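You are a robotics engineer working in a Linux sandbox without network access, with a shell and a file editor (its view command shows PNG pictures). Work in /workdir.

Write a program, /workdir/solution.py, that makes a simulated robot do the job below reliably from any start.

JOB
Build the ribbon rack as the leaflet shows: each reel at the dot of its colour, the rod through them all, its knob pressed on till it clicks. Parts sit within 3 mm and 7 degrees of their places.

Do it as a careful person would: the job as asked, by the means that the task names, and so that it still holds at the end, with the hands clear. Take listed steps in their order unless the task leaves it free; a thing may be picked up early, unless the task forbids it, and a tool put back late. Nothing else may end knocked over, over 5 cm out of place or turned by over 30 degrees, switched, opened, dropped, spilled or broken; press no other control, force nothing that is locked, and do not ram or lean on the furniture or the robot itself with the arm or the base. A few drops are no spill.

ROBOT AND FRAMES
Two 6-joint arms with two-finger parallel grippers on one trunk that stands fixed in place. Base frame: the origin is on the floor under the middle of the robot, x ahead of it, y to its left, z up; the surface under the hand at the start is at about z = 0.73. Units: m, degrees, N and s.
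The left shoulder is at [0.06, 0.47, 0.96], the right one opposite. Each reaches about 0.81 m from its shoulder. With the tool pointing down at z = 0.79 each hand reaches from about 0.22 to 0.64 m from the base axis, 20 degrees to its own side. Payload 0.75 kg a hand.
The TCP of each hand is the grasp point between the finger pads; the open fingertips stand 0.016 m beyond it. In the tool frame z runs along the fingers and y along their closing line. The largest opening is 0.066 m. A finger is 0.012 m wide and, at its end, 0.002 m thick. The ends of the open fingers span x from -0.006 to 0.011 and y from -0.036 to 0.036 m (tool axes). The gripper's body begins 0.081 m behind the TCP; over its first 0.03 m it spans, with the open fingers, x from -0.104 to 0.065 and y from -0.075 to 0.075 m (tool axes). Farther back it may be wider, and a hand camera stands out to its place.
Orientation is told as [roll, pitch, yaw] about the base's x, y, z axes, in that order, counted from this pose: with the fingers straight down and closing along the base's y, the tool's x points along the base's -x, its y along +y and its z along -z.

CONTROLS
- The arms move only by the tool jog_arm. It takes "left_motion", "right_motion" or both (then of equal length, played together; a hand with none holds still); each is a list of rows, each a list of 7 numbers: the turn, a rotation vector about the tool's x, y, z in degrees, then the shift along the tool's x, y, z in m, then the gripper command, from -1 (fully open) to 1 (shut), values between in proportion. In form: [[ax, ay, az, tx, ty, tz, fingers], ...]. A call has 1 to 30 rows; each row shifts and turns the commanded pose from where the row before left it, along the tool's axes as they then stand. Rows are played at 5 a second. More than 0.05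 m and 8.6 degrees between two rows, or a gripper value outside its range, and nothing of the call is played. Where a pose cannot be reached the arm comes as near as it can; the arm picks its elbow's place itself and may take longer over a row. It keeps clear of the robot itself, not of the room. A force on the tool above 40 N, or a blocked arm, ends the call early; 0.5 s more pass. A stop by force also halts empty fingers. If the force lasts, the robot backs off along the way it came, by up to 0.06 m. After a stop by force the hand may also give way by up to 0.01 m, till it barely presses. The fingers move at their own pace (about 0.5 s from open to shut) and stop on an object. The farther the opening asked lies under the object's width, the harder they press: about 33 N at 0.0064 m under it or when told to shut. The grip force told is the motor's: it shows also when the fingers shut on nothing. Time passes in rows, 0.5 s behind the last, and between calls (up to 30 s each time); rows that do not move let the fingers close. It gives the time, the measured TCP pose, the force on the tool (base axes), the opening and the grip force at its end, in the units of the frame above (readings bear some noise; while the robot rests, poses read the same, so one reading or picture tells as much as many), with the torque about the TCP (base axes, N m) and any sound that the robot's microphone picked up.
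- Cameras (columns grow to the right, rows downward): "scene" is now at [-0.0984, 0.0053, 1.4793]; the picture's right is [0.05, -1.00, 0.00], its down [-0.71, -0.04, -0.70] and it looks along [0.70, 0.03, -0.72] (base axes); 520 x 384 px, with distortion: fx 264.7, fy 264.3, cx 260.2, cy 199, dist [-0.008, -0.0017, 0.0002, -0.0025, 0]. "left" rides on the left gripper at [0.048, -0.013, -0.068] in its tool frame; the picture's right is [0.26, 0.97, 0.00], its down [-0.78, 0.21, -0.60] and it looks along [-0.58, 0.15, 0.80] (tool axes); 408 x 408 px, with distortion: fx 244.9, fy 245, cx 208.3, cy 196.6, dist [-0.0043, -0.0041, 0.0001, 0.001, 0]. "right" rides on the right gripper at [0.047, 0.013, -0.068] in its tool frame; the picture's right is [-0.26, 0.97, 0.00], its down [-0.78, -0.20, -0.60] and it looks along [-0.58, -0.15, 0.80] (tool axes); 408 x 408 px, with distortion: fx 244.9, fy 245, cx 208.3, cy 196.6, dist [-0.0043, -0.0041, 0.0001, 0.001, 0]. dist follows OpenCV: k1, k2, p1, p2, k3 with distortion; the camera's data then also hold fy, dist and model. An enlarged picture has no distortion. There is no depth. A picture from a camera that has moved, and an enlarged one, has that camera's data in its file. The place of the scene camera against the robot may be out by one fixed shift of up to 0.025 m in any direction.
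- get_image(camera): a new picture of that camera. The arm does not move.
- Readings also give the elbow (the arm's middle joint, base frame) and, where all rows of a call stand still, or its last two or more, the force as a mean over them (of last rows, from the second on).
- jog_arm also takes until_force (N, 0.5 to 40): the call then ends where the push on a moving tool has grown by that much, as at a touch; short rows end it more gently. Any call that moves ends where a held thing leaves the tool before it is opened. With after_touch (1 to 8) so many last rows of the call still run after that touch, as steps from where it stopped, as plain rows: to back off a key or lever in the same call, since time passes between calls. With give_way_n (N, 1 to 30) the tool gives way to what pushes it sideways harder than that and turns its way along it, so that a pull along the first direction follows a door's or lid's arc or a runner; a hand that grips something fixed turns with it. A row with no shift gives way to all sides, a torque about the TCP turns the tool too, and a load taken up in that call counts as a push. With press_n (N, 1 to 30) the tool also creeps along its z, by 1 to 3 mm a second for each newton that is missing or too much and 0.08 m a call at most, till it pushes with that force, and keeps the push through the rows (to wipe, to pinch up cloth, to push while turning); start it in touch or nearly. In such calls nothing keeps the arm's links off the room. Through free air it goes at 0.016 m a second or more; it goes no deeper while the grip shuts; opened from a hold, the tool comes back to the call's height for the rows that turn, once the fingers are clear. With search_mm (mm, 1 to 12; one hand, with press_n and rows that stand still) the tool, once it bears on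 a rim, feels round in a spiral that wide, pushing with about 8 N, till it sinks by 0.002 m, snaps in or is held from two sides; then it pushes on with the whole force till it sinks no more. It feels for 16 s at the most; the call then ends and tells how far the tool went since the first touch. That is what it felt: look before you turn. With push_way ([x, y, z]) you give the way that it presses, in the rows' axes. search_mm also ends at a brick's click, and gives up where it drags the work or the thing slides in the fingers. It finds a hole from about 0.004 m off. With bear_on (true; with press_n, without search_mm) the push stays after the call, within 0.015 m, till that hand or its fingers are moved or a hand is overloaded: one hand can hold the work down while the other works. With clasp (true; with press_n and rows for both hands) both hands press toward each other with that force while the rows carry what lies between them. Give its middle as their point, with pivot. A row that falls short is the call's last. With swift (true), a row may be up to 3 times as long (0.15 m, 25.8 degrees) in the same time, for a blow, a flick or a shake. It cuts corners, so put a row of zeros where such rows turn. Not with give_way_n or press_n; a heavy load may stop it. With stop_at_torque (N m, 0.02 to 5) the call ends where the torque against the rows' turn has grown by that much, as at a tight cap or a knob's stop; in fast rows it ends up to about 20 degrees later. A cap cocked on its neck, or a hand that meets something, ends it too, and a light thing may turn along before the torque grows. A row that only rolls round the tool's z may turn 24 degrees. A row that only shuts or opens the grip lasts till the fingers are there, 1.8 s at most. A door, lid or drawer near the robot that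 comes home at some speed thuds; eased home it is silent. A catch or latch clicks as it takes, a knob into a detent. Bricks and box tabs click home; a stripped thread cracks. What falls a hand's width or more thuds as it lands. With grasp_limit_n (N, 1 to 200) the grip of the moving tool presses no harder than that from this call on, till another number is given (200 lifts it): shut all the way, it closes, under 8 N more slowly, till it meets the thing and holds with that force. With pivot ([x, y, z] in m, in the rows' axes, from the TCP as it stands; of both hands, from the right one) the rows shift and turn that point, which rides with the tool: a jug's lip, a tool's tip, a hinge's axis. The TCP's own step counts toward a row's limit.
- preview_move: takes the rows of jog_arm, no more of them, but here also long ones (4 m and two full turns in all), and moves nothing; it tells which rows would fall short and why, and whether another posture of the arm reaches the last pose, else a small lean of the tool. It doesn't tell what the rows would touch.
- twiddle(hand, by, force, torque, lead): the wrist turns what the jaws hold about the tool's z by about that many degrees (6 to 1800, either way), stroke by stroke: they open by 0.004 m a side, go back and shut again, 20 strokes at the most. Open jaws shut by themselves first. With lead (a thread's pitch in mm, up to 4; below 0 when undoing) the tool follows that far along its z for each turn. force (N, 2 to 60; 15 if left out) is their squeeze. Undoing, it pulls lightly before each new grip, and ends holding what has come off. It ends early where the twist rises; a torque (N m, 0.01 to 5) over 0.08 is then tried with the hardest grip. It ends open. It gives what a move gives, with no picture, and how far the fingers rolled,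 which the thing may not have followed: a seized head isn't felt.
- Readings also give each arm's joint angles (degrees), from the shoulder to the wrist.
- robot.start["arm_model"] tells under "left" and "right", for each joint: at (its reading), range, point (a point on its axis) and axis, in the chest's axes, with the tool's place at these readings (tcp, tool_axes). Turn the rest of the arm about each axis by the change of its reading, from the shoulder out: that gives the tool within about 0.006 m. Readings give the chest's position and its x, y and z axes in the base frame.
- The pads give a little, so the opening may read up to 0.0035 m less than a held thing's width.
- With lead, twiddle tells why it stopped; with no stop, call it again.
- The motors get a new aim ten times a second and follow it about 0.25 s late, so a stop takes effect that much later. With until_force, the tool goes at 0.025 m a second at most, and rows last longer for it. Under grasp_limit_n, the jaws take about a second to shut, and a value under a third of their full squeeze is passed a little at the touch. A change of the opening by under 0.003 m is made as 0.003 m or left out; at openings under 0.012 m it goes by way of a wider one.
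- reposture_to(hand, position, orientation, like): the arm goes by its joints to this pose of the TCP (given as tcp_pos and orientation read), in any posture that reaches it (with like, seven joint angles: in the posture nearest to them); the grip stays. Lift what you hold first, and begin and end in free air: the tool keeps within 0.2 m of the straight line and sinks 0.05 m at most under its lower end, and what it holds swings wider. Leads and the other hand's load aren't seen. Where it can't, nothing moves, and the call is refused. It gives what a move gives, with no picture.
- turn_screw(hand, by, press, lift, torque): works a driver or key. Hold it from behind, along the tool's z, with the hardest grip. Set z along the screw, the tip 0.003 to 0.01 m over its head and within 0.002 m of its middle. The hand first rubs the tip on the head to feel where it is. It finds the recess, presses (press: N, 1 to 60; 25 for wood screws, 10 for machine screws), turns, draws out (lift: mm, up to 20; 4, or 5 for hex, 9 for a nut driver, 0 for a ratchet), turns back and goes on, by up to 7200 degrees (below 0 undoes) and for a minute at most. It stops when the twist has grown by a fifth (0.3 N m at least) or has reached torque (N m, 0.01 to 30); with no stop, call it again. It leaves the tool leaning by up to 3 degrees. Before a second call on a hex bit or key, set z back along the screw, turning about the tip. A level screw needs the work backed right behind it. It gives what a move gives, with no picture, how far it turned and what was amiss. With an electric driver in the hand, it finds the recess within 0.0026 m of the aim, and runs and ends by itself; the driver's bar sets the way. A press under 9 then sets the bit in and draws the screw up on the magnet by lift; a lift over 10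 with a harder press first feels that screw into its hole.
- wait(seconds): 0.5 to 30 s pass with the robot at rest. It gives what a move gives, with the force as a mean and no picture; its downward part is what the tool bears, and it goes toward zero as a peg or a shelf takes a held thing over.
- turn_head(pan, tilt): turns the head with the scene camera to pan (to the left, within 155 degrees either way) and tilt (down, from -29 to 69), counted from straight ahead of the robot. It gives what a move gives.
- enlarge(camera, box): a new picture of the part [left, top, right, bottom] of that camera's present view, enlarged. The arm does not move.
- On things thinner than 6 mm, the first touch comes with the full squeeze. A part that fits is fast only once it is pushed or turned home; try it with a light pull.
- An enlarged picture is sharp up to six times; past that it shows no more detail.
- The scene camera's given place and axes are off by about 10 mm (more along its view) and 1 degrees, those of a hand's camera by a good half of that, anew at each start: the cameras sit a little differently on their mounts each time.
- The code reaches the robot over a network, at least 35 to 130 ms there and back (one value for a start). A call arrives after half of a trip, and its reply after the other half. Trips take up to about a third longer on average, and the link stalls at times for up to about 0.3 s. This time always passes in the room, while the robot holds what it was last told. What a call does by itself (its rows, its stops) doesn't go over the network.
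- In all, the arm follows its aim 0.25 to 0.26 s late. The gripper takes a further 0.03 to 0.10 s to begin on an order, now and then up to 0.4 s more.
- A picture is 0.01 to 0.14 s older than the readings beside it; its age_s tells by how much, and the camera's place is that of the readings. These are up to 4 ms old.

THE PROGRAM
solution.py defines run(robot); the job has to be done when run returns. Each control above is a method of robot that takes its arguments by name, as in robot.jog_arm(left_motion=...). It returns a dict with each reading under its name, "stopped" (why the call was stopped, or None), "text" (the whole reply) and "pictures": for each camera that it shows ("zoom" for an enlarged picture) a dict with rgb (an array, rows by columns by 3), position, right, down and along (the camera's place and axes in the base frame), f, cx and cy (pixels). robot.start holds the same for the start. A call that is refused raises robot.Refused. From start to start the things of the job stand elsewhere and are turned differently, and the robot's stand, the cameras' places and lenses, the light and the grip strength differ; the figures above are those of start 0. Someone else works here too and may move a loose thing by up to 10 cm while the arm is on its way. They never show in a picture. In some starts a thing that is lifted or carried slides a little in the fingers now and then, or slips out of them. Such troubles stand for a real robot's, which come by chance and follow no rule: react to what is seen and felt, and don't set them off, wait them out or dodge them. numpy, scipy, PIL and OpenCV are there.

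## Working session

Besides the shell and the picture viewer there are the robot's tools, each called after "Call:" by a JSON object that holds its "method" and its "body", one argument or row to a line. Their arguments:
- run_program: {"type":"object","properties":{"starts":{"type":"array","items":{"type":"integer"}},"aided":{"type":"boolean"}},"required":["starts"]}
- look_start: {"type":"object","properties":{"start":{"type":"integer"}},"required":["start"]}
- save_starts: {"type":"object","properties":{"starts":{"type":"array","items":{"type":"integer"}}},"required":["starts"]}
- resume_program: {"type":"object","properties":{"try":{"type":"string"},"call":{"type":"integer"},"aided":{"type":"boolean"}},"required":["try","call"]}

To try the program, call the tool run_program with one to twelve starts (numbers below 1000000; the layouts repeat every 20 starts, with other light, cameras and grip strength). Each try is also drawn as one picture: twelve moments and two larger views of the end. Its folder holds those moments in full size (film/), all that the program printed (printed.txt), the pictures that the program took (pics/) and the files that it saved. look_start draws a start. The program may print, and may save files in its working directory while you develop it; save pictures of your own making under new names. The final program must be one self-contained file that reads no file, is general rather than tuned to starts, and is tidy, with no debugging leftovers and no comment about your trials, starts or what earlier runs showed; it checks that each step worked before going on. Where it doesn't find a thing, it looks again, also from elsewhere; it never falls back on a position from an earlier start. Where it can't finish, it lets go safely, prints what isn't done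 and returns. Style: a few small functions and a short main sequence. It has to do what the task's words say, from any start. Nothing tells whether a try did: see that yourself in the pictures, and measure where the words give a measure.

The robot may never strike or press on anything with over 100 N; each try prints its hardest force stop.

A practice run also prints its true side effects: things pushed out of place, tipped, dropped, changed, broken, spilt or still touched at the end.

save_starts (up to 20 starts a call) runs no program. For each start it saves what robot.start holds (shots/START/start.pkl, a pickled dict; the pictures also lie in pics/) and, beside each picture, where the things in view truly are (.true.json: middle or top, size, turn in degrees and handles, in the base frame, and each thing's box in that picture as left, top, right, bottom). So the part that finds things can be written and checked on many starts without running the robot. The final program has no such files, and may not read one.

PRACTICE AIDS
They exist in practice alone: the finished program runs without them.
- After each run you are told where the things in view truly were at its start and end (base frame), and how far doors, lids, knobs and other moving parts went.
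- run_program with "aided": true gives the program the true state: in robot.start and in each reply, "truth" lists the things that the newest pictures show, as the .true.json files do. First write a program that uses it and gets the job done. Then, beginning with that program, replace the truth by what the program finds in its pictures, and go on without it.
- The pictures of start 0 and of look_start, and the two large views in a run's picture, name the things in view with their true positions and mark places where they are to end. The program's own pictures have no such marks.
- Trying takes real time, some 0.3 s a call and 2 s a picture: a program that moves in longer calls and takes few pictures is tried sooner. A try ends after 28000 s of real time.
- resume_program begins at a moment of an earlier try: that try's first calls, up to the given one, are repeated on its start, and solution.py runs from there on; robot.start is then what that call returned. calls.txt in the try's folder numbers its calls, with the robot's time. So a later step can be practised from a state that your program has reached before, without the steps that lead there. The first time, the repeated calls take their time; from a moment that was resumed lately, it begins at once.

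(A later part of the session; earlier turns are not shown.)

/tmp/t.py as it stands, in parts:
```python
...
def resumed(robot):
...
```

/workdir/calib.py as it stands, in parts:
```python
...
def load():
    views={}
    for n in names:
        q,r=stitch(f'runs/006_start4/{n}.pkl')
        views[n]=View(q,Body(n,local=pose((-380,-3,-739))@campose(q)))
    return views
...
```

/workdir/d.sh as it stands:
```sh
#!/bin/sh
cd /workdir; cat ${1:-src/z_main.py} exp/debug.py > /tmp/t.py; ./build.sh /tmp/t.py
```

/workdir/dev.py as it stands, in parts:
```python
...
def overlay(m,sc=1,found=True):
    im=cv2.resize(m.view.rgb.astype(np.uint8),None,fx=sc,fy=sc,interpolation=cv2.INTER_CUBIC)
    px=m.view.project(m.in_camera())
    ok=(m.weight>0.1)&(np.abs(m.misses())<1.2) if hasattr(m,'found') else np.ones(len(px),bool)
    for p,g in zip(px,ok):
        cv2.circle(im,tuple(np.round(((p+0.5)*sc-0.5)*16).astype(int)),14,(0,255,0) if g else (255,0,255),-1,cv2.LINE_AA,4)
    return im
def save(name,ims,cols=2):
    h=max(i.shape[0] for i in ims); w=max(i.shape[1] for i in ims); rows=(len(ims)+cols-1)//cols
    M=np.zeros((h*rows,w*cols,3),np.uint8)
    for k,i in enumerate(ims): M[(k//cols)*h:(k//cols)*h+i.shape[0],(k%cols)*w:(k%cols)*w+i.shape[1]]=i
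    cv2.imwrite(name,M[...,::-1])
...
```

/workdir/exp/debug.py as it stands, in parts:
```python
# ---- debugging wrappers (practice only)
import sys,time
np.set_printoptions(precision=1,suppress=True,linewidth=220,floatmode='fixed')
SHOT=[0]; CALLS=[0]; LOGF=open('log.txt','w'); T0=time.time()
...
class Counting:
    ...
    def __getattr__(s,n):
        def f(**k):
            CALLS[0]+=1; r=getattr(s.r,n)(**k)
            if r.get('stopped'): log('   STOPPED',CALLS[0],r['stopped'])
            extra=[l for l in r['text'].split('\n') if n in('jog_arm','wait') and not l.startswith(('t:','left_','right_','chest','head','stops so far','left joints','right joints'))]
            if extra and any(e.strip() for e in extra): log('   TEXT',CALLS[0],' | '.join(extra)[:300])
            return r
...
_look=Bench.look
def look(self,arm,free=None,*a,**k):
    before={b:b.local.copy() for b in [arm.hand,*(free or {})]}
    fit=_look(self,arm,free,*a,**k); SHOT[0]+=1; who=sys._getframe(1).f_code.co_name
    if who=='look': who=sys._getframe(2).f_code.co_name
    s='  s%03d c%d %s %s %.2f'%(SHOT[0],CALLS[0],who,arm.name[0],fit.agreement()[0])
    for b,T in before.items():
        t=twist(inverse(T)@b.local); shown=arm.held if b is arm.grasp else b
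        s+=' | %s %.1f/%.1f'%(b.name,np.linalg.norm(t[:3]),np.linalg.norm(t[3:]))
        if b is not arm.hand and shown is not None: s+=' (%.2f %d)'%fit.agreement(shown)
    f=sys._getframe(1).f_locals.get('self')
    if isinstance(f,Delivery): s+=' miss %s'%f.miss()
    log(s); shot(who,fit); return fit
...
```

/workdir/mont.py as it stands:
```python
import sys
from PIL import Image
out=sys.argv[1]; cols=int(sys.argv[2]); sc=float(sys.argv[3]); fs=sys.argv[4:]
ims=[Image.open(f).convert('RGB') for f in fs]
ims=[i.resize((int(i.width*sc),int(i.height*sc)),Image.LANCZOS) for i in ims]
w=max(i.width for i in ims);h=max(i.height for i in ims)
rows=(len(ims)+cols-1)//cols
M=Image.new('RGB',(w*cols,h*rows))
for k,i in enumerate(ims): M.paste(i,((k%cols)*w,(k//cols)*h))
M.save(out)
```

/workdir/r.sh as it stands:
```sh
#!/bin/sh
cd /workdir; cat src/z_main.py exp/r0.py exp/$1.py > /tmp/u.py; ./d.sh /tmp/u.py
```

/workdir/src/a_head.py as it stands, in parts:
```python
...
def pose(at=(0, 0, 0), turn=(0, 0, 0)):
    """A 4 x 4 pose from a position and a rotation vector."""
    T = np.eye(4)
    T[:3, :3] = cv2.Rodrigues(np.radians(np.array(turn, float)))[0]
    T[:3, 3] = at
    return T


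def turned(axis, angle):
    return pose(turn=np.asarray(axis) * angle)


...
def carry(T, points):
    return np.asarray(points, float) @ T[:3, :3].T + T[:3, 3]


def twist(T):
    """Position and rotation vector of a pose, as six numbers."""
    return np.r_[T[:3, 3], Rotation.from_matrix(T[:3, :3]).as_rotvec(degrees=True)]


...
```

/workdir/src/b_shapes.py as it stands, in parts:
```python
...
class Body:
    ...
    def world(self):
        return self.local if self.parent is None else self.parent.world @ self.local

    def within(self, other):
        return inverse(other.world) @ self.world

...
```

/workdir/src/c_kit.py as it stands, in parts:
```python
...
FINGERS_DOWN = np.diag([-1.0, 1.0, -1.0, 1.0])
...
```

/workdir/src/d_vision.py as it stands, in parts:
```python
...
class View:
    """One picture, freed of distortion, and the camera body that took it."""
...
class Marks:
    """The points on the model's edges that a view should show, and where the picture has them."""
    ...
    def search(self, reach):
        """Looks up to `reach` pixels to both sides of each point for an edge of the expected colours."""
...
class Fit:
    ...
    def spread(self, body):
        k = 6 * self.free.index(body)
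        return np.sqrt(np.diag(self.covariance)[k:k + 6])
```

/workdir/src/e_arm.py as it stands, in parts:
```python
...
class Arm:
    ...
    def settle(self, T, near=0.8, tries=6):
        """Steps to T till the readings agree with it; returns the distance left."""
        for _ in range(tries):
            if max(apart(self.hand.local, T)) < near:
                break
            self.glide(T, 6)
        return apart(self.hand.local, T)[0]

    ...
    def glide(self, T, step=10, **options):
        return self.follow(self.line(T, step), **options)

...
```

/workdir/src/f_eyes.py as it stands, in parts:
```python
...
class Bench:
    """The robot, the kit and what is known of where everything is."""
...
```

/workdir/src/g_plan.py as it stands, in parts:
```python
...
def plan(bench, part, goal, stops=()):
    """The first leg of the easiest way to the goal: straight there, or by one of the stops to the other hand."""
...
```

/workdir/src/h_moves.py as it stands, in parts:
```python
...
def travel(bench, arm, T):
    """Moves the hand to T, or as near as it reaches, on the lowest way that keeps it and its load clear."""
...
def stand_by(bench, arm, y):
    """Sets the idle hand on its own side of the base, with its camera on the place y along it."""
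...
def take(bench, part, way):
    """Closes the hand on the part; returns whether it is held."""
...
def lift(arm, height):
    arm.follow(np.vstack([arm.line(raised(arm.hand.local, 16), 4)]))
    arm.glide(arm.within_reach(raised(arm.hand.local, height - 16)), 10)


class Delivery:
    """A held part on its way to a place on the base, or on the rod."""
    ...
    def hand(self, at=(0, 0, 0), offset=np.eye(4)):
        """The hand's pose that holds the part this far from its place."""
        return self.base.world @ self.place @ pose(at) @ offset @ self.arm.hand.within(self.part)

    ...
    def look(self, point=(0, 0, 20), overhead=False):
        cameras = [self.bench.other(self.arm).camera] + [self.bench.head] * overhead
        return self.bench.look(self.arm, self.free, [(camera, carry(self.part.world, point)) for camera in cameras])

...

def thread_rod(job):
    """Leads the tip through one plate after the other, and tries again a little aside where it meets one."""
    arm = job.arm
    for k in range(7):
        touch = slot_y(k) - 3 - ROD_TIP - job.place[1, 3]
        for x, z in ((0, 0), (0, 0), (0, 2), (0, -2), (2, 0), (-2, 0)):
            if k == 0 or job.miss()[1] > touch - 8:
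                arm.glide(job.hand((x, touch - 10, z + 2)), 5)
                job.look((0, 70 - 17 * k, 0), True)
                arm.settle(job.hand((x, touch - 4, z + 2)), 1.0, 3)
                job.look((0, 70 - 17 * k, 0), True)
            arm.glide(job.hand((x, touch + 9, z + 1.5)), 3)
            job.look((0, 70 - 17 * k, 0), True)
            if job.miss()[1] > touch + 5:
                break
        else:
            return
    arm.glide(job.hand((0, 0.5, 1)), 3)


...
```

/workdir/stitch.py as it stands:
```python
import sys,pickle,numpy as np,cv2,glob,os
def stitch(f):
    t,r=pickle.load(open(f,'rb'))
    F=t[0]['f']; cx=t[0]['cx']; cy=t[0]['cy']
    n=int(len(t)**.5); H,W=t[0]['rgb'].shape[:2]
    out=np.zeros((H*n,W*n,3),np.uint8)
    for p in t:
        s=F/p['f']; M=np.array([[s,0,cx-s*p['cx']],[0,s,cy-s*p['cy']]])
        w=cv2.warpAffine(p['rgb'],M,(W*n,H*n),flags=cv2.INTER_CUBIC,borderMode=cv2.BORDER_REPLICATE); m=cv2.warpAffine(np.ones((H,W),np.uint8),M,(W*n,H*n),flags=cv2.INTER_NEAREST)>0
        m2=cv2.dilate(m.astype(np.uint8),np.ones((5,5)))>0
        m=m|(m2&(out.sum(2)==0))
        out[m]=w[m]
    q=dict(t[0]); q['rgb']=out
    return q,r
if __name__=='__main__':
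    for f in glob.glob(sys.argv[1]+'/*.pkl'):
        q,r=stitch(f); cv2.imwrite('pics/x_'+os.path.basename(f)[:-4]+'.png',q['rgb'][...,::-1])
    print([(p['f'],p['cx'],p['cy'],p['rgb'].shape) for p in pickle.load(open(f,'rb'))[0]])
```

```bash
cd /workdir && cut -c1-190 runs/020_start2/log.txt | sed -n '11,200p' | sed 's/thread_rod/tr/; s/hand //; s/grasp/g/' | head -70; cd runs/020_start2; python3 ../../mont.py ../../pics/m1.png 1 0.8 s013*.jpg s022*.jpg
```

```text
  s010 c33 take r 0.76 | 0.2/0.1 | rod 1.2/0.3 (0.68 62) | base 0.1/0.0 (0.95 60)
take c33 36s True open 20.5 grip err [ 0.9  0.4 -0.0  0.1  0.4 -0.1]
  s011 c39 put r 0.90 | 1.2/0.3 | g 0.5/0.5 (0.70 313) | base 1.3/0.0 (0.77 78) miss [  -0.5 -261.8   17.9    1.0    0.4    0.3]
  s012 c43 tr r 0.84 | 0.3/0.1 | g 1.0/0.8 (0.76 276) | base 1.4/0.3 (0.91 231) miss [  -1.1 -233.1    4.5    1.3   -0.2    0.9]
  s013 c49 tr r 0.83 | 0.2/0.0 | g 0.1/0.5 (0.73 271) | base 0.4/0.1 (0.90 239) miss [   2.2 -230.3    1.5   -0.5   -0.3   -0.2]
  s014 c53 tr r 0.75 | 0.2/0.1 | g 0.8/1.1 (0.76 277) | base 0.2/0.1 (0.87 280) miss [   0.9 -222.0    2.1    0.3   -0.0    0.4]
  s015 c57 tr r 0.85 | 0.3/0.0 | g 0.2/0.2 (0.71 281) | base 0.0/0.1 (0.90 237) miss [  -2.1 -235.2    2.2    0.1    0.4    0.1]
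  s016 c63 tr r 0.83 | 0.4/0.0 | g 0.1/0.3 (0.72 286) | base 0.1/0.0 (0.88 252) miss [  -0.2 -230.0    2.3    0.0   -0.2    0.3]
  s017 c67 tr r 0.75 | 0.3/0.0 | g 0.1/0.1 (0.74 285) | base 0.2/0.1 (0.88 266) miss [   2.1 -222.1    0.1   -0.2   -0.2   -0.0]
  s018 c71 tr r 0.84 | 0.2/0.1 | g 0.4/0.1 (0.76 280) | base 0.1/0.2 (0.92 223) miss [  -1.2 -234.8    3.6   -0.2    0.0   -0.1]
  s019 c76 tr r 0.83 | 0.2/0.1 | g 0.2/0.1 (0.74 280) | base 0.0/0.0 (0.89 256) miss [  -0.5 -229.4    3.3   -0.0   -0.2    0.3]
  s020 c80 tr r 0.77 | 0.1/0.1 | g 0.1/0.1 (0.75 283) | base 0.1/0.1 (0.90 277) miss [   2.6 -221.9    2.8   -0.3   -0.5    0.0]
  s021 c84 tr r 0.82 | 0.5/0.1 | g 0.6/1.1 (0.68 291) | base 0.2/0.1 (0.88 256) miss [  -1.2 -233.0   -1.2   -0.6    0.1   -0.9]
  s022 c89 tr r 0.82 | 0.7/0.2 | g 0.8/0.8 (0.71 286) | base 0.0/0.0 (0.89 254) miss [  -1.0 -229.6   -0.0    0.1    0.1    0.6]
  s023 c93 tr r 0.75 | 0.5/0.2 | g 0.4/1.5 (0.70 286) | base 0.1/0.1 (0.88 280) miss [   2.3 -222.3   -3.1   -1.0    0.1   -0.9]
  s024 c97 tr r 0.82 | 0.4/0.2 | g 0.3/0.8 (0.71 279) | base 0.1/0.1 (0.89 240) miss [   3.5 -235.4    0.9   -0.5   -0.1   -0.8]
  s025 c102 tr r 0.83 | 0.5/0.0 | g 0.4/0.2 (0.74 276) | base 0.0/0.0 (0.89 253) miss [   2.7 -230.1    0.8   -0.0    0.3   -0.2]
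  s026 c106 tr r 0.73 | 0.4/0.2 | g 0.3/0.1 (0.70 273) | base 0.1/0.3 (0.95 272) miss [   2.9 -217.8    1.5    0.1   -0.2   -0.6]
  s027 c110 tr r 0.80 | 0.4/0.1 | g 0.3/0.2 (0.76 268) | base 0.1/0.3 (0.89 329) miss [   2.3 -184.1    1.1   -0.4   -0.0   -0.1]
  s028 c114 tr r 0.78 | 0.1/0.2 | g 0.1/0.3 (0.72 258) | base 0.0/0.0 (0.92 372) miss [   1.8 -151.0    0.8   -0.2   -0.3   -0.3]
  s029 c118 tr r 0.76 | 0.4/0.1 | g 0.4/0.8 (0.69 210) | base 0.1/0.0 (0.91 394) miss [   1.3 -118.6    0.9    0.3   -0.2   -0.2]
  s030 c122 tr r 0.74 | 0.5/0.0 | g 0.2/0.5 (0.69 166) | base 0.1/0.1 (0.92 462) miss [  0.5 -82.4   2.3   0.4   0.1  -0.0]
  s031 c126 tr r 0.69 | 0.5/0.1 | g 0.4/1.1 (0.68 102) | base 0.1/0.0 (0.90 535) miss [  0.4 -47.6   3.4   1.0  -0.5  -0.2]
  s032 c130 tr r 0.66 | 0.1/0.1 | g 0.2/0.3 (0.66 65) | base 0.1/0.1 (0.95 631) miss [ -0.0 -14.7   1.9   0.1   0.1  -0.0]
  s033 c133 put r 0.66 | 0.7/0.6 | g 0.9/0.6 (0.55 22) | base 0.2/0.0 (0.97 294) miss [ 0.3 -1.5  3.7  1.3  0.0 -0.1]
  s034 c139 put r 0.88 | 0.3/0.1 | g 0.3/0.5 (0.68 328) | base 0.4/0.2 (0.98 84) miss [  -0.9 -258.0   18.2    1.0   -0.6    0.6]
  s035 c143 tr r 0.77 | 0.4/0.0 | g 0.5/0.9 (0.73 289) | base 0.2/0.0 (0.94 250) miss [  -3.7 -233.4    3.7    0.8   -0.3    1.2]
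  s036 c149 tr r 0.77 | 0.4/0.0 | g 0.1/0.5 (0.74 299) | base 0.1/0.0 (0.94 258) miss [  -3.4 -230.3    1.1    0.6    0.4    0.3]
  s037 c153 tr r 0.75 | 0.4/0.1 | g 0.1/0.1 (0.73 291) | base 0.2/0.1 (0.93 274) miss [  -3.3 -222.8   -1.5   -0.4    0.4    0.1]
  s038 c157 tr r 0.75 | 0.2/0.1 | g 0.3/0.3 (0.72 286) | base 0.1/0.0 (0.95 256) miss [  -1.6 -233.7    1.0   -0.3    0.5   -0.2]
  s039 c162 tr r 0.74 | 0.4/0.2 | g 2.3/1.1 (0.66 294) | base 0.0/0.0 (0.96 245) miss [   1.1 -227.5   -0.5   -0.8    0.1   -0.8]
  s040 c166 tr r 0.74 | 0.4/0.2 | g 1.5/1.3 (0.71 294) | base 0.0/0.0 (0.96 273) miss [  -3.6 -221.7    1.7    0.6    0.5    0.3]
  s041 c170 tr r 0.76 | 0.1/0.3 | g 0.6/0.7 (0.72 295) | base 0.0/0.0 (0.98 221) miss [   0.2 -235.5    4.6   -0.3   -0.1   -0.1]
  s042 c176 tr r 0.75 | 0.5/0.1 | g 0.2/0.4 (0.75 290) | base 0.1/0.1 (0.95 239) miss [  -0.3 -230.6    4.0    0.4   -0.1    0.0]
  s043 c180 tr r 0.75 | 0.3/0.1 | g 0.1/0.1 (0.71 288) | base 0.0/0.0 (0.93 265) miss [  -2.0 -222.2    1.5    0.1    0.4   -0.3]
  s044 c184 tr r 0.73 | 0.2/0.2 | g 0.3/0.3 (0.70 290) | base 0.0/0.0 (0.95 254) miss [  -0.8 -233.9   -0.6    0.1    0.3   -0.2]
  s045 c190 tr r 0.75 | 0.3/0.1 | g 0.2/0.1 (0.73 292) | base 0.0/0.1 (0.96 262) miss [  -2.4 -230.4   -1.0    0.1    0.4   -0.2]
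  s046 c194 tr r 0.73 | 0.4/0.1 | g 0.2/0.4 (0.75 293) | base 0.1/0.1 (0.97 270) miss [  -1.9 -222.8   -2.7   -0.0    0.3   -0.1]
  s047 c198 tr r 0.75 | 0.5/0.1 | g 0.1/0.1 (0.74 297) | base 0.1/0.1 (0.96 254) miss [  -3.0 -233.4   -0.2   -0.0    0.9   -0.2]
  s048 c204 tr r 0.74 | 0.3/0.0 | g 0.2/0.2 (0.71 301) | base 0.0/0.0 (0.97 252) miss [  -0.3 -229.3    0.2   -0.1    0.1    0.0]
  s049 c208 tr r 0.74 | 0.1/0.1 | g 0.1/0.1 (0.72 288) | base 0.0/0.0 (0.96 265) miss [   1.8 -222.3    0.9   -0.0   -0.1    0.1]
  s050 c212 tr r 0.75 | 0.3/0.1 | g 0.2/0.1 (0.74 285) | base 0.0/0.0 (0.96 245) miss [  -1.8 -233.9    1.6   -0.2    0.1   -0.0]
  s051 c217 tr r 0.75 | 0.2/0.1 | g 0.2/0.2 (0.73 289) | base 0.0/0.0 (0.97 255) miss [  -2.7 -230.5    2.4    0.2   -0.1    0.2]
  s052 c221 tr r 0.74 | 0.2/0.1 | g 0.1/0.1 (0.74 289) | base 0.0/0.0 (0.95 260) miss [  -1.7 -222.1    1.5   -0.1   -0.1    0.2]
  s053 c223 put r 0.78 | 0.2/0.0 | g 0.4/1.8 (0.57 122) | base 0.3/0.2 (0.91 32) miss [  -0.8 -221.8    4.7    1.7   -0.1    0.1]
  s054 c228 put r 0.87 | 0.7/0.1 | g 2.1/2.2 (0.72 321) | base 0.5/0.2 (0.98 83) miss [   0.9 -262.2   12.9   -2.0   -0.4   -0.3]
  s055 c232 tr r 0.75 | 0.6/0.1 | g 0.9/0.7 (0.72 297) | base 0.1/0.0 (0.96 250) miss [   0.9 -235.0   -0.9   -1.1   -0.1   -0.3]
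  s056 c238 tr r 0.74 | 0.5/0.0 | g 0.1/1.0 (0.73 293) | base 0.0/0.0 (0.96 253) miss [   2.2 -230.4   -0.6   -0.8   -0.1   -0.8]
  s057 c242 tr r 0.74 | 0.4/0.1 | g 0.3/0.1 (0.74 274) | base 0.0/0.0 (0.97 280) miss [   0.5 -219.8    1.0    0.1    0.3   -0.4]
  s058 c246 tr r 0.74 | 0.2/0.1 | g 0.2/0.3 (0.71 266) | base 0.2/0.2 (0.95 340) miss [   1.6 -182.3    0.2   -0.2    0.0   -0.2]
  s059 c250 tr r 0.72 | 0.2/0.1 | g 0.2/0.1 (0.71 257) | base 0.1/0.1 (0.96 368) miss [   1.2 -151.5    1.9   -0.0    0.1   -0.1]
  s060 c254 tr r 0.70 | 0.2/0.0 | g 0.2/0.6 (0.70 214) | base 0.1/0.0 (0.94 391) miss [   0.8 -117.5    1.8    0.3   -0.4    0.0]
  s061 c258 tr r 0.69 | 0.5/0.1 | g 0.2/0.4 (0.72 171) | base 0.1/0.0 (0.91 447) miss [  1.0 -82.7   1.4   0.3  -0.4   0.1]
  s062 c262 tr r 0.67 | 0.2/0.1 | g 0.3/1.1 (0.65 113) | base 0.0/0.1 (0.91 528) miss [  0.5 -48.3   3.0   1.1  -0.1  -0.2]
  s063 c266 tr r 0.65 | 0.4/0.2 | g 0.3/0.9 (0.61 66) | base 0.1/0.1 (0.95 626) miss [ -0.1 -13.8   2.1   0.3   0.3  -0.2]
  s064 c269 put r 0.64 | 0.2/0.2 | g 0.7/0.5 (0.59 17) | base 0.2/0.0 (0.97 293) miss [ 0.3  1.4  1.9  0.2  0.2 -0.3]
  s065 c273 put r 0.65 | 0.4/0.1 | rod 1.7/0.6 (0.52 33) | base 0.1/0.0 (0.97 363)
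put c273 592s rod at [-0.4 -0.6 58.8  0.7  0.2  0.0] base [54.4  0.4 -0.2]
```

View /workdir/pics/m1.png

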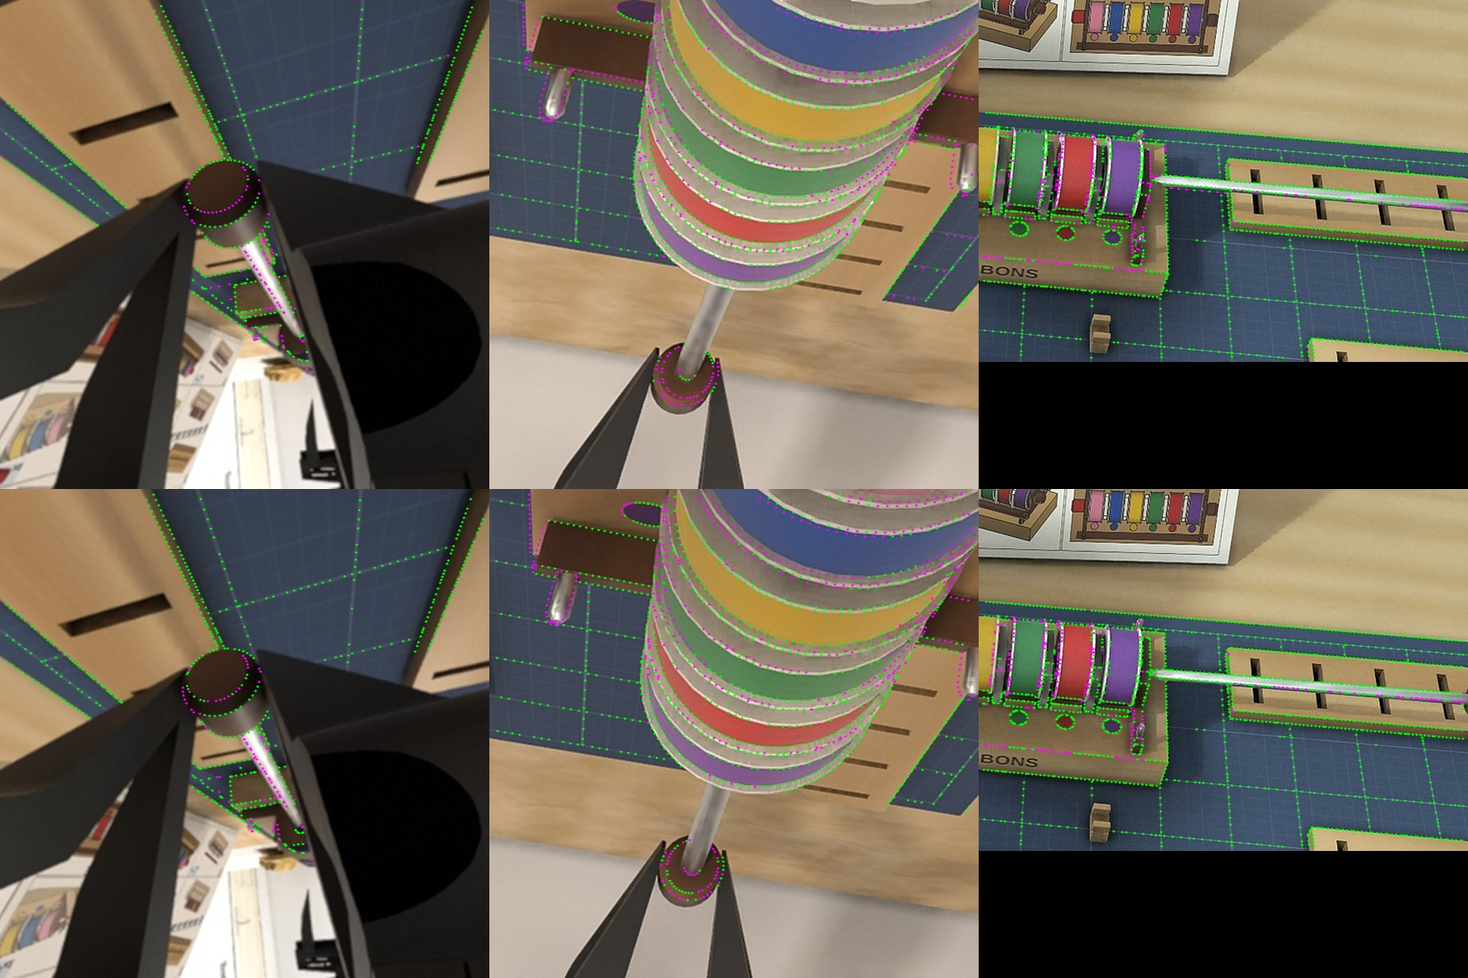

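```bash
cd /workdir/runs/020_start2; python3 - <<'E'
import cv2,numpy as np,glob,re,json
L=[l for l in open('log.txt') if re.match(r'\s+s0(13|14|17|20|26|43|49|57) ',l)]
fs=sorted(glob.glob('pics/*.png'),key=lambda f:int(re.findall(r'\d+',f)[0])); 
own=[f for f in fs if 'right' in f or 'left' in f]
ims=[];ims2=[]
for l in L:
    s=int(l.split()[0][1:]); f=own[s+3]; k=fs.index(f); z=fs[k+2]
    im=cv2.imread(z); ims.append(cv2.resize(im[150:230,150:240],None,fx=4,fy=4,interpolation=cv2.INTER_CUBIC))
    o=cv2.imread(f); o=(255*(o/255.)**0.6).astype(np.uint8); ims2.append(cv2.resize(o[250:314,215:287],None,fx=5,fy=5,interpolation=cv2.INTER_CUBIC))
    print(s,f,z,im.shape)
cv2.imwrite('../../pics/m1.png',np.vstack([np.hstack(ims[:4]),np.hstack(ims2[:4]),np.hstack(ims[4:]),np.hstack(ims2[4:])]))
E
```

```text
13 pics/651_right.png pics/653_zoom.png (385, 520, 3)
14 pics/655_right.png pics/657_zoom.png (385, 520, 3)
17 pics/669_right.png pics/671_zoom.png (385, 520, 3)
20 pics/682_right.png pics/684_zoom.png (385, 520, 3)
26 pics/709_right.png pics/711_zoom.png (385, 520, 3)
43 pics/784_right.png pics/786_zoom.png (385, 520, 3)
49 pics/813_right.png pics/815_zoom.png (385, 520, 3)
57 pics/847_right.png pics/849_zoom.png (385, 520, 3)
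```

View /workdir/pics/m1.png

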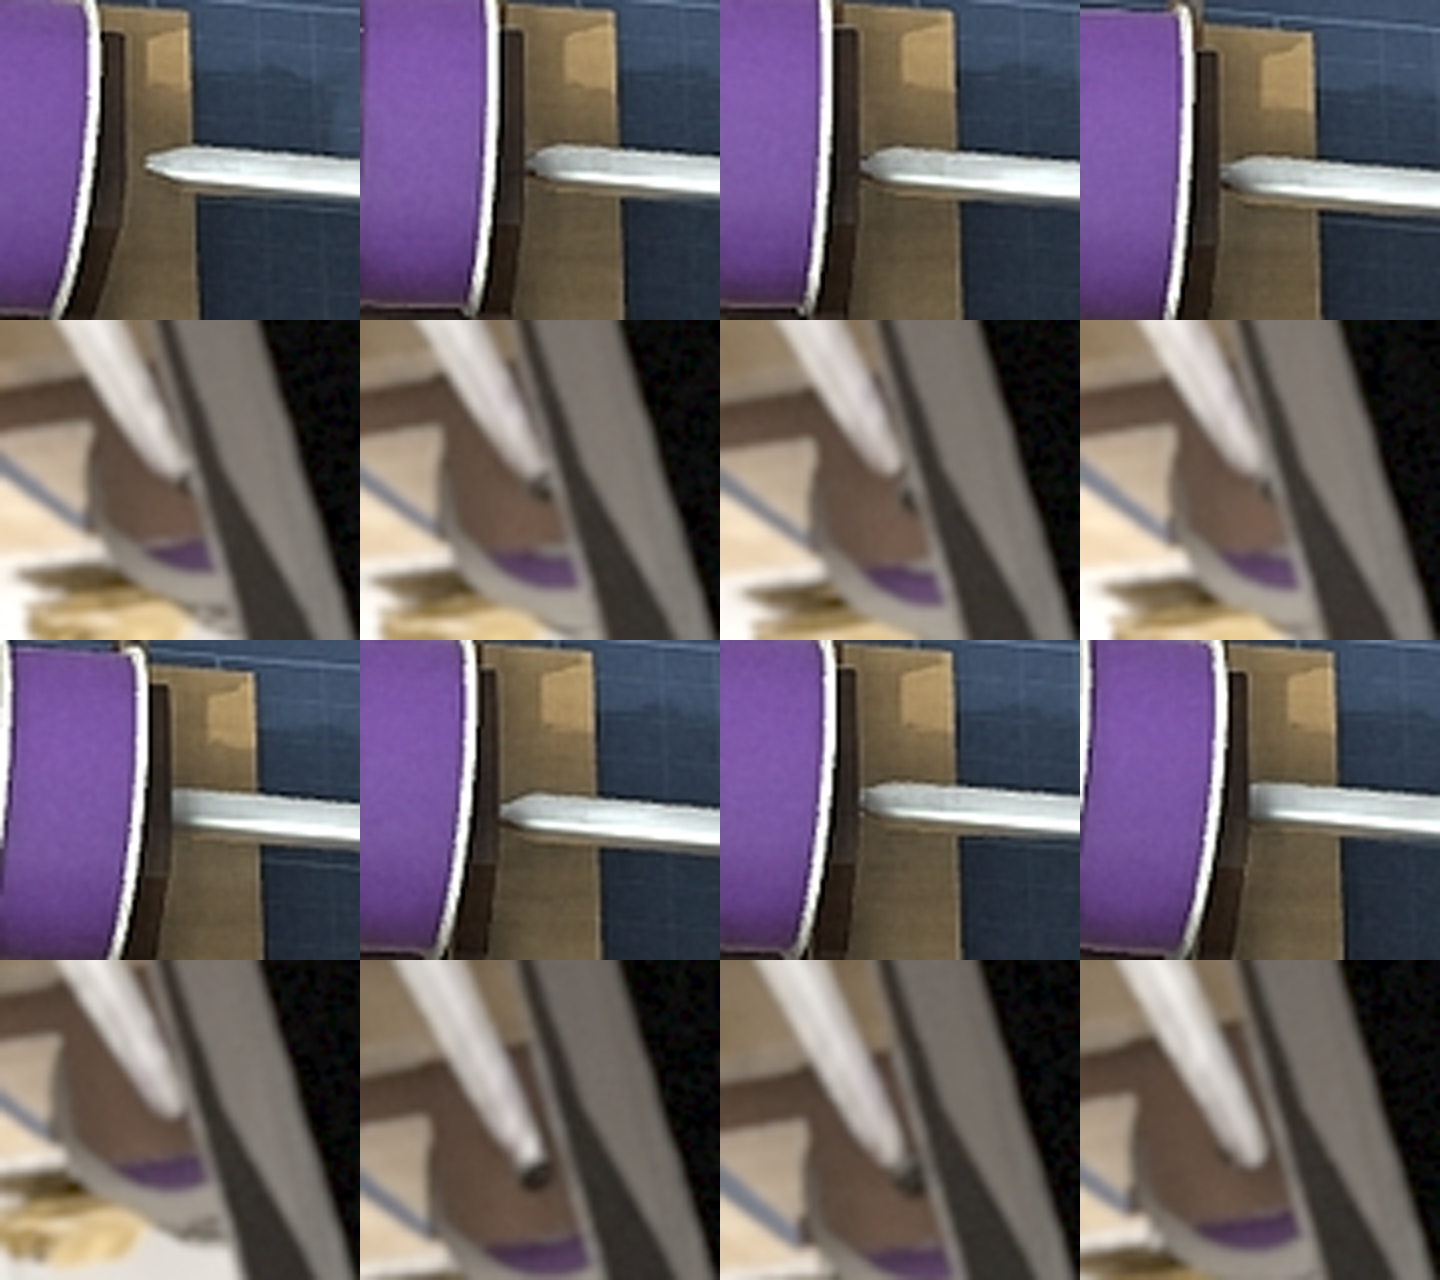

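```bash
cd /workdir/runs/020_start2; python3 - <<'E'
import cv2,numpy as np,glob
a=cv2.imread(glob.glob('s013*')[0]); b=cv2.imread('pics/651_right.png')
x=cv2.resize(a[180:480,195:435],None,fx=3,fy=3,interpolation=cv2.INTER_CUBIC); y=cv2.resize(b[120:320,130:290],None,fx=4.5,fy=4.5,interpolation=cv2.INTER_CUBIC)
m=np.hstack([x,y]); m=(255*(m/255.)**0.6).astype(np.uint8)
cv2.imwrite('../../pics/m1.png',m)
E
```

```text
(no output)
```

View /workdir/pics/m1.png

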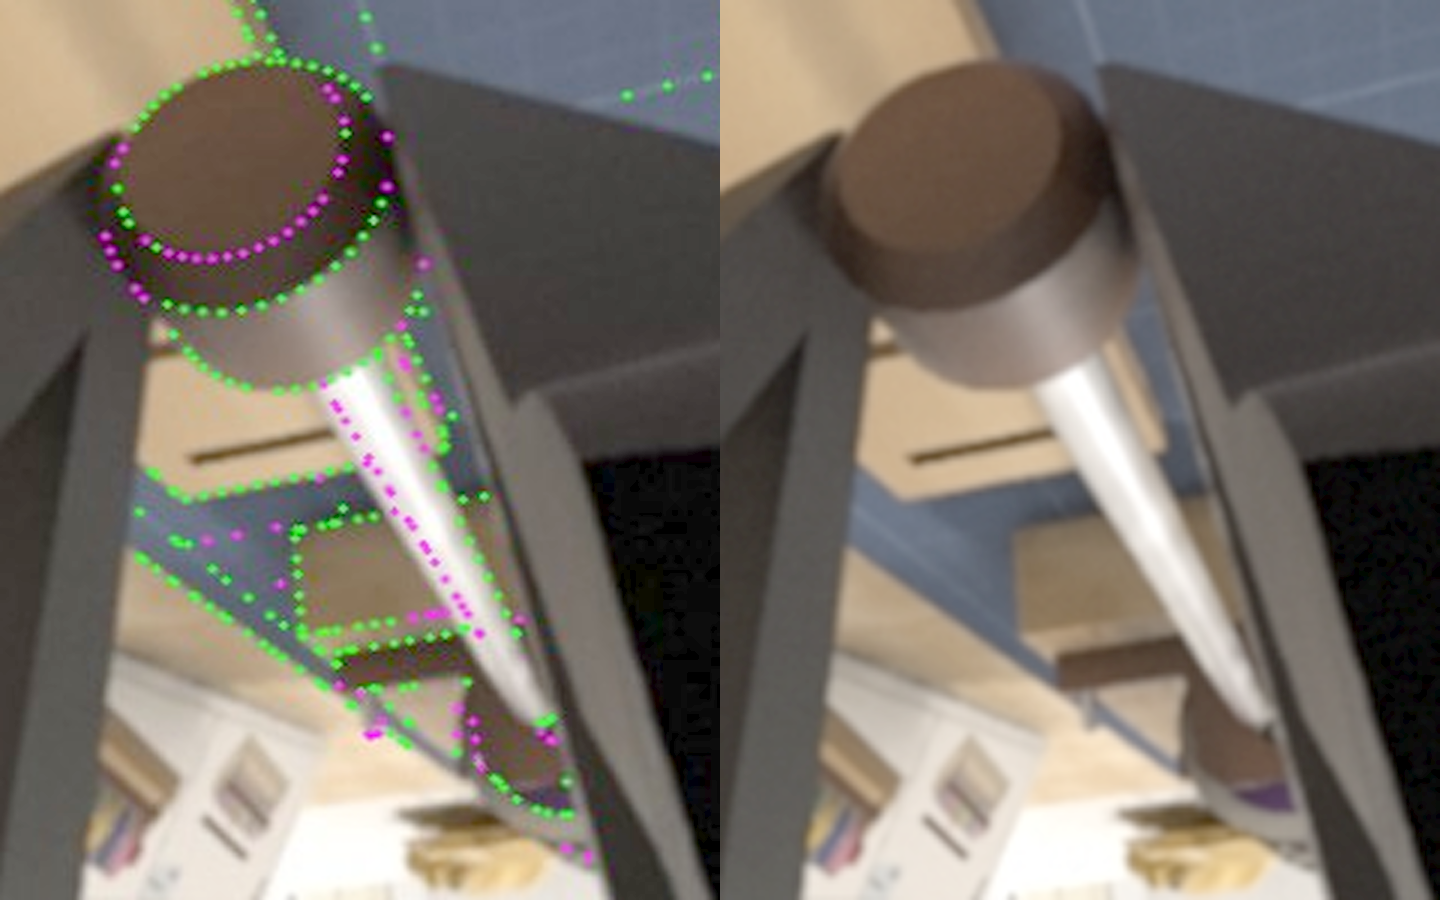

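```bash
cd /workdir && python3 - <<'E'
p='exp/debug.py'; s=open(p).read()
s=s.replace("import sys,time","import sys,time,pickle\nPICS=[0]; STATES=open('states.pkl','wb')\ndef every(b): return b.bodies+[b.head]+[x for a in b.arms for x in (a.camera,a.grasp)]")
s=s.replace("            if r.get('stopped')","            PICS[0]+=len(r.get('pictures',()))\n            if r.get('stopped')")
s=s.replace("    fit=_look(self,arm,free,*a,**k);","""    E=every(self); pre=[b.local.copy() for b in E]; pic=PICS[0]; spread=arm.spread()
    fit=_look(self,arm,free,*a,**k)
    pickle.dump(dict(n=SHOT[0]+1,pic=pic,arm=arm.name,pre=pre,post=[b.local.copy() for b in E],parent=[E.index(b.parent) if b.parent else -1 for b in E],spread=spread,
        free={E.index(b):v for b,v in (free or {}).items()},cams=[v.camera.name for v in self.views],paints=[[s.paint for s in b.solids] for b in E],held=[E.index(x.held) if x.held else -1 for x in self.arms]),STATES); STATES.flush()
   """)
open(p,'w').write(s)
E
cat >> dev.py <<'E'
import json,re
def loadpic(f):
    j=json.load(open(f[:-4]+'.json')); j['rgb']=cv2.imread(f)[...,::-1].copy(); return j
class Fake:
    def __init__(s): s.start=pickle.load(open('/workdir/shots/0/start.pkl','rb'))
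    def wait(s,**k): return s.start
    def get_image(s,camera): return s.start
def every(b): return b.bodies+[b.head]+[x for a in b.arms for x in (a.camera,a.grasp)]
def states(run):
    f=open(glob.glob(f'/workdir/runs/{run}*/states.pkl')[0],'rb'); out={}
    while True:
        try: s=pickle.load(f); out[s['n']]=s
        except EOFError: return out
def replay(run,n,when='pre',b=None):
    s=states(run)[n]; b=b or Bench(Fake()); E=every(b)
    for x,T,p,ps in zip(E,s[when],s['parent'],s['paints']):
        x.local=T.copy(); x.parent=E[p] if p>=0 else None
        if len(ps)==len(x.solids):
            for so,q in zip(x.solids,ps): so.paint=q
    for a,h in zip(b.arms,s['held']): a.held=E[h] if h>=0 else None
    fs=sorted(glob.glob(glob.glob(f'/workdir/runs/{run}*')[0]+'/pics/*.png'),key=lambda f:int(re.findall(r'\d+',os.path.basename(f))[0]))
    first=[k for k,f in enumerate(fs[:8]) if 'left' in f and 'right' in fs[k+1] and 'scene' in fs[k+2]][-1]
    cams={c.name:c for c in (b.head,b.left.camera,b.right.camera)}
    b.views=[View(loadpic(fs[first+s['pic']+k]),cams[c]) for k,c in enumerate(s['cams'])]
    return b,(b.left if s['arm']=='left' else b.right),{E[k]:v for k,v in s['free'].items()},s
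E
python3 - <<'E'
p='/workdir/src/h_moves.py'; s=open(p).read()
open(p,'w').write(s)
E
cat > exp/r2.py <<'E'
def run(robot):
    bench=resumed(robot); kit=bench.kit; rod=kit.rod
    way=plan(bench,rod,pose((0,-1,58))); arm=way.arm; L=bench.left
    stand_by(bench,L,-100); take(bench,rod,way); lift(arm,45); job=Delivery(bench,rod,way)
    travel(bench,L,kit.base.world@pose((15,-10,170))@turned(Z,-90)@turned(Y,-5)@FINGERS_DOWN); bench.look(L)
    travel(bench,arm,job.hand((0,-262,15))); job.look((0,90,0),True)
    for y in (-245,-235,-230):
        arm.glide(job.hand((0,y,2)),4); job.look((0,90,0),True)
    arm.settle(job.hand((0,-230,2))); job.look((0,90,0),True)
    arm.glide(job.hand((0,-216,2)),3); job.look((0,90,0),True)
    bench.look(arm,{},[(arm.camera,rod.world[:3,3])])
    robot.enlarge(camera='right',box=[150,120,290,260])
E
./r.sh r2
```

```text
(no output)
```

Call:
{"method": "resume_program", "body": {
  "try": "018_start2",
  "call": 552
}}

```text
start 2: the program ran to its end; ended at 780 s after 63 calls; force stops 0; side effects: rr rod is still touched; picture: runs/021_start2/film.png
truly, at the start (base frame, m): ribbon rack base middle [0.479, -0.001, 0.759], turned -89.0 degrees; rack end middle [0.359, -0.253, 0.766], turned -89.0 degrees; rack end middle [0.361, -0.343, 0.766], turned -89.0 degrees; rack divider middle [0.523, -0.2, 0.766], turned -89.0 degrees; rack divider middle [0.524, -0.248, 0.766], turned -89.0 degrees; rack divider middle [0.525, -0.296, 0.766], turned -89.0 degrees; rack divider middle [0.526, -0.344, 0.766], turned -89.0 degrees; rack divider middle [0.527, -0.392, 0.766], turned -89.0 degrees; ribbon reel middle [0.377, 0.302, 0.767], turned 1.0 degrees; ribbon reel middle [0.504, 0.23, 0.767], turned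 1.0 degrees; ribbon reel middle [0.376, 0.377, 0.767], turned 1.0 degrees; ribbon reel middle [0.501, 0.38, 0.767], turned 1.0 degrees; ribbon reel middle [0.379, 0.227, 0.767], turned 1.0 degrees; ribbon reel middle [0.502, 0.305, 0.767], turned 1.0 degrees; reel rod middle [0.373, -0.004, 0.755], turned -179.0 degrees; guide rail middle [0.326, -0.004, 0.75], turned -89.0 degrees
truly, at the end (base frame, m): ribbon rack base middle [0.478, -0.001, 0.759], turned -89.0 degrees; rack end middle [0.476, 0.101, 0.786], turned -88.0 degrees; rack end middle [0.48, -0.102, 0.786], turned -89.0 degrees; rack divider middle [0.477, 0.067, 0.786], turned -89.0 degrees; rack divider middle [0.477, 0.034, 0.786], turned -89.0 degrees; rack divider middle [0.478, -0.001, 0.786], turned -88.0 degrees; rack divider middle [0.479, -0.034, 0.786], turned -89.0 degrees; rack divider middle [0.48, -0.068, 0.786], turned -89.0 degrees; ribbon reel middle [0.477, 0.083, 0.799], turned -179.0 degrees; ribbon reel middle [0.478, 0.05, 0.799], turned 1.0 degrees; ribbon reel middle [0.478, 0.016, 0.799], turned -179.0 degrees; ribbon reel middle [0.478, -0.019, 0.799], turned 1.0 degrees; ribbon reel middle [0.479, -0.053, 0.799], turned 1.0 degrees; ribbon reel middle [0.479, -0.086, 0.799], turned 1.0 degrees; reel rod middle [0.482, -0.22, 0.8], turned -179.0 degrees; guide rail middle [0.326, -0.004, 0.75], turned -89.0 degrees
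```

```bash
cd /workdir && cut -c1-190 runs/021_start2/log.txt | tail -9; cat > t14.py <<'E'
exec(open('dev.py').read())
b,arm,free,s=replay('021',17,'post')
ms=[Marks(v,b.bodies,b.kit.things) for v in b.views]
for m in ms: m.search(3)
print(twist(b.kit.rod.within(b.kit.base)),carry(b.kit.rod.within(b.kit.base),(0,122,0)))
save('pics/m1.png',[overlay(ms[0],4)[500:1300,500:1300],overlay(ms[1],2),overlay(ms[2],2)[:,:816]],2)
E
python3 t14.py
```

```text
take c33 33s True open 20.5 grip err [ 0.9  0.5  0.3  0.2  0.5 -0.1]
  s011 c37 run l 0.83 | hand 1.7/0.2
  s012 c41 run r 0.86 | hand 1.4/0.4 | grasp 0.8/0.6 (0.57 365) | base 0.2/0.2 (0.94 202) miss [   2.5 -261.3   16.8    0.7    0.3    0.2]
  s013 c45 run r 0.82 | hand 0.3/0.1 | grasp 1.2/0.1 (0.65 371) | base 0.3/0.0 (0.88 266) miss [  -0.9 -241.3    2.6    0.3   -0.0    0.2]
  s014 c49 run r 0.83 | hand 0.3/0.1 | grasp 0.3/0.4 (0.65 359) | base 0.2/0.2 (0.75 304) miss [  -1.6 -234.0    1.2    0.3   -0.4    0.0]
  s015 c53 run r 0.81 | hand 0.4/0.0 | grasp 0.4/0.3 (0.66 349) | base 0.1/0.0 (0.77 323) miss [   0.0 -229.4    2.3    0.0   -0.3   -0.2]
  s016 c56 run r 0.80 | hand 0.5/0.0 | grasp 0.2/0.1 (0.64 355) | base 0.0/0.0 (0.79 323) miss [   0.1 -228.8    2.4    0.0   -0.4   -0.1]
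  s017 c60 run r 0.79 | hand 0.5/0.1 | grasp 0.4/0.2 (0.59 349) | base 0.1/0.0 (0.76 362) miss [   0.8 -217.8    2.7   -0.1   -0.3   -0.1]
  s018 c62 run r 0.76 | hand 0.1/0.1
[   0.77 -218.83   60.68   -0.12   -0.25   -0.05] [  0.88 -96.83  60.42]
```

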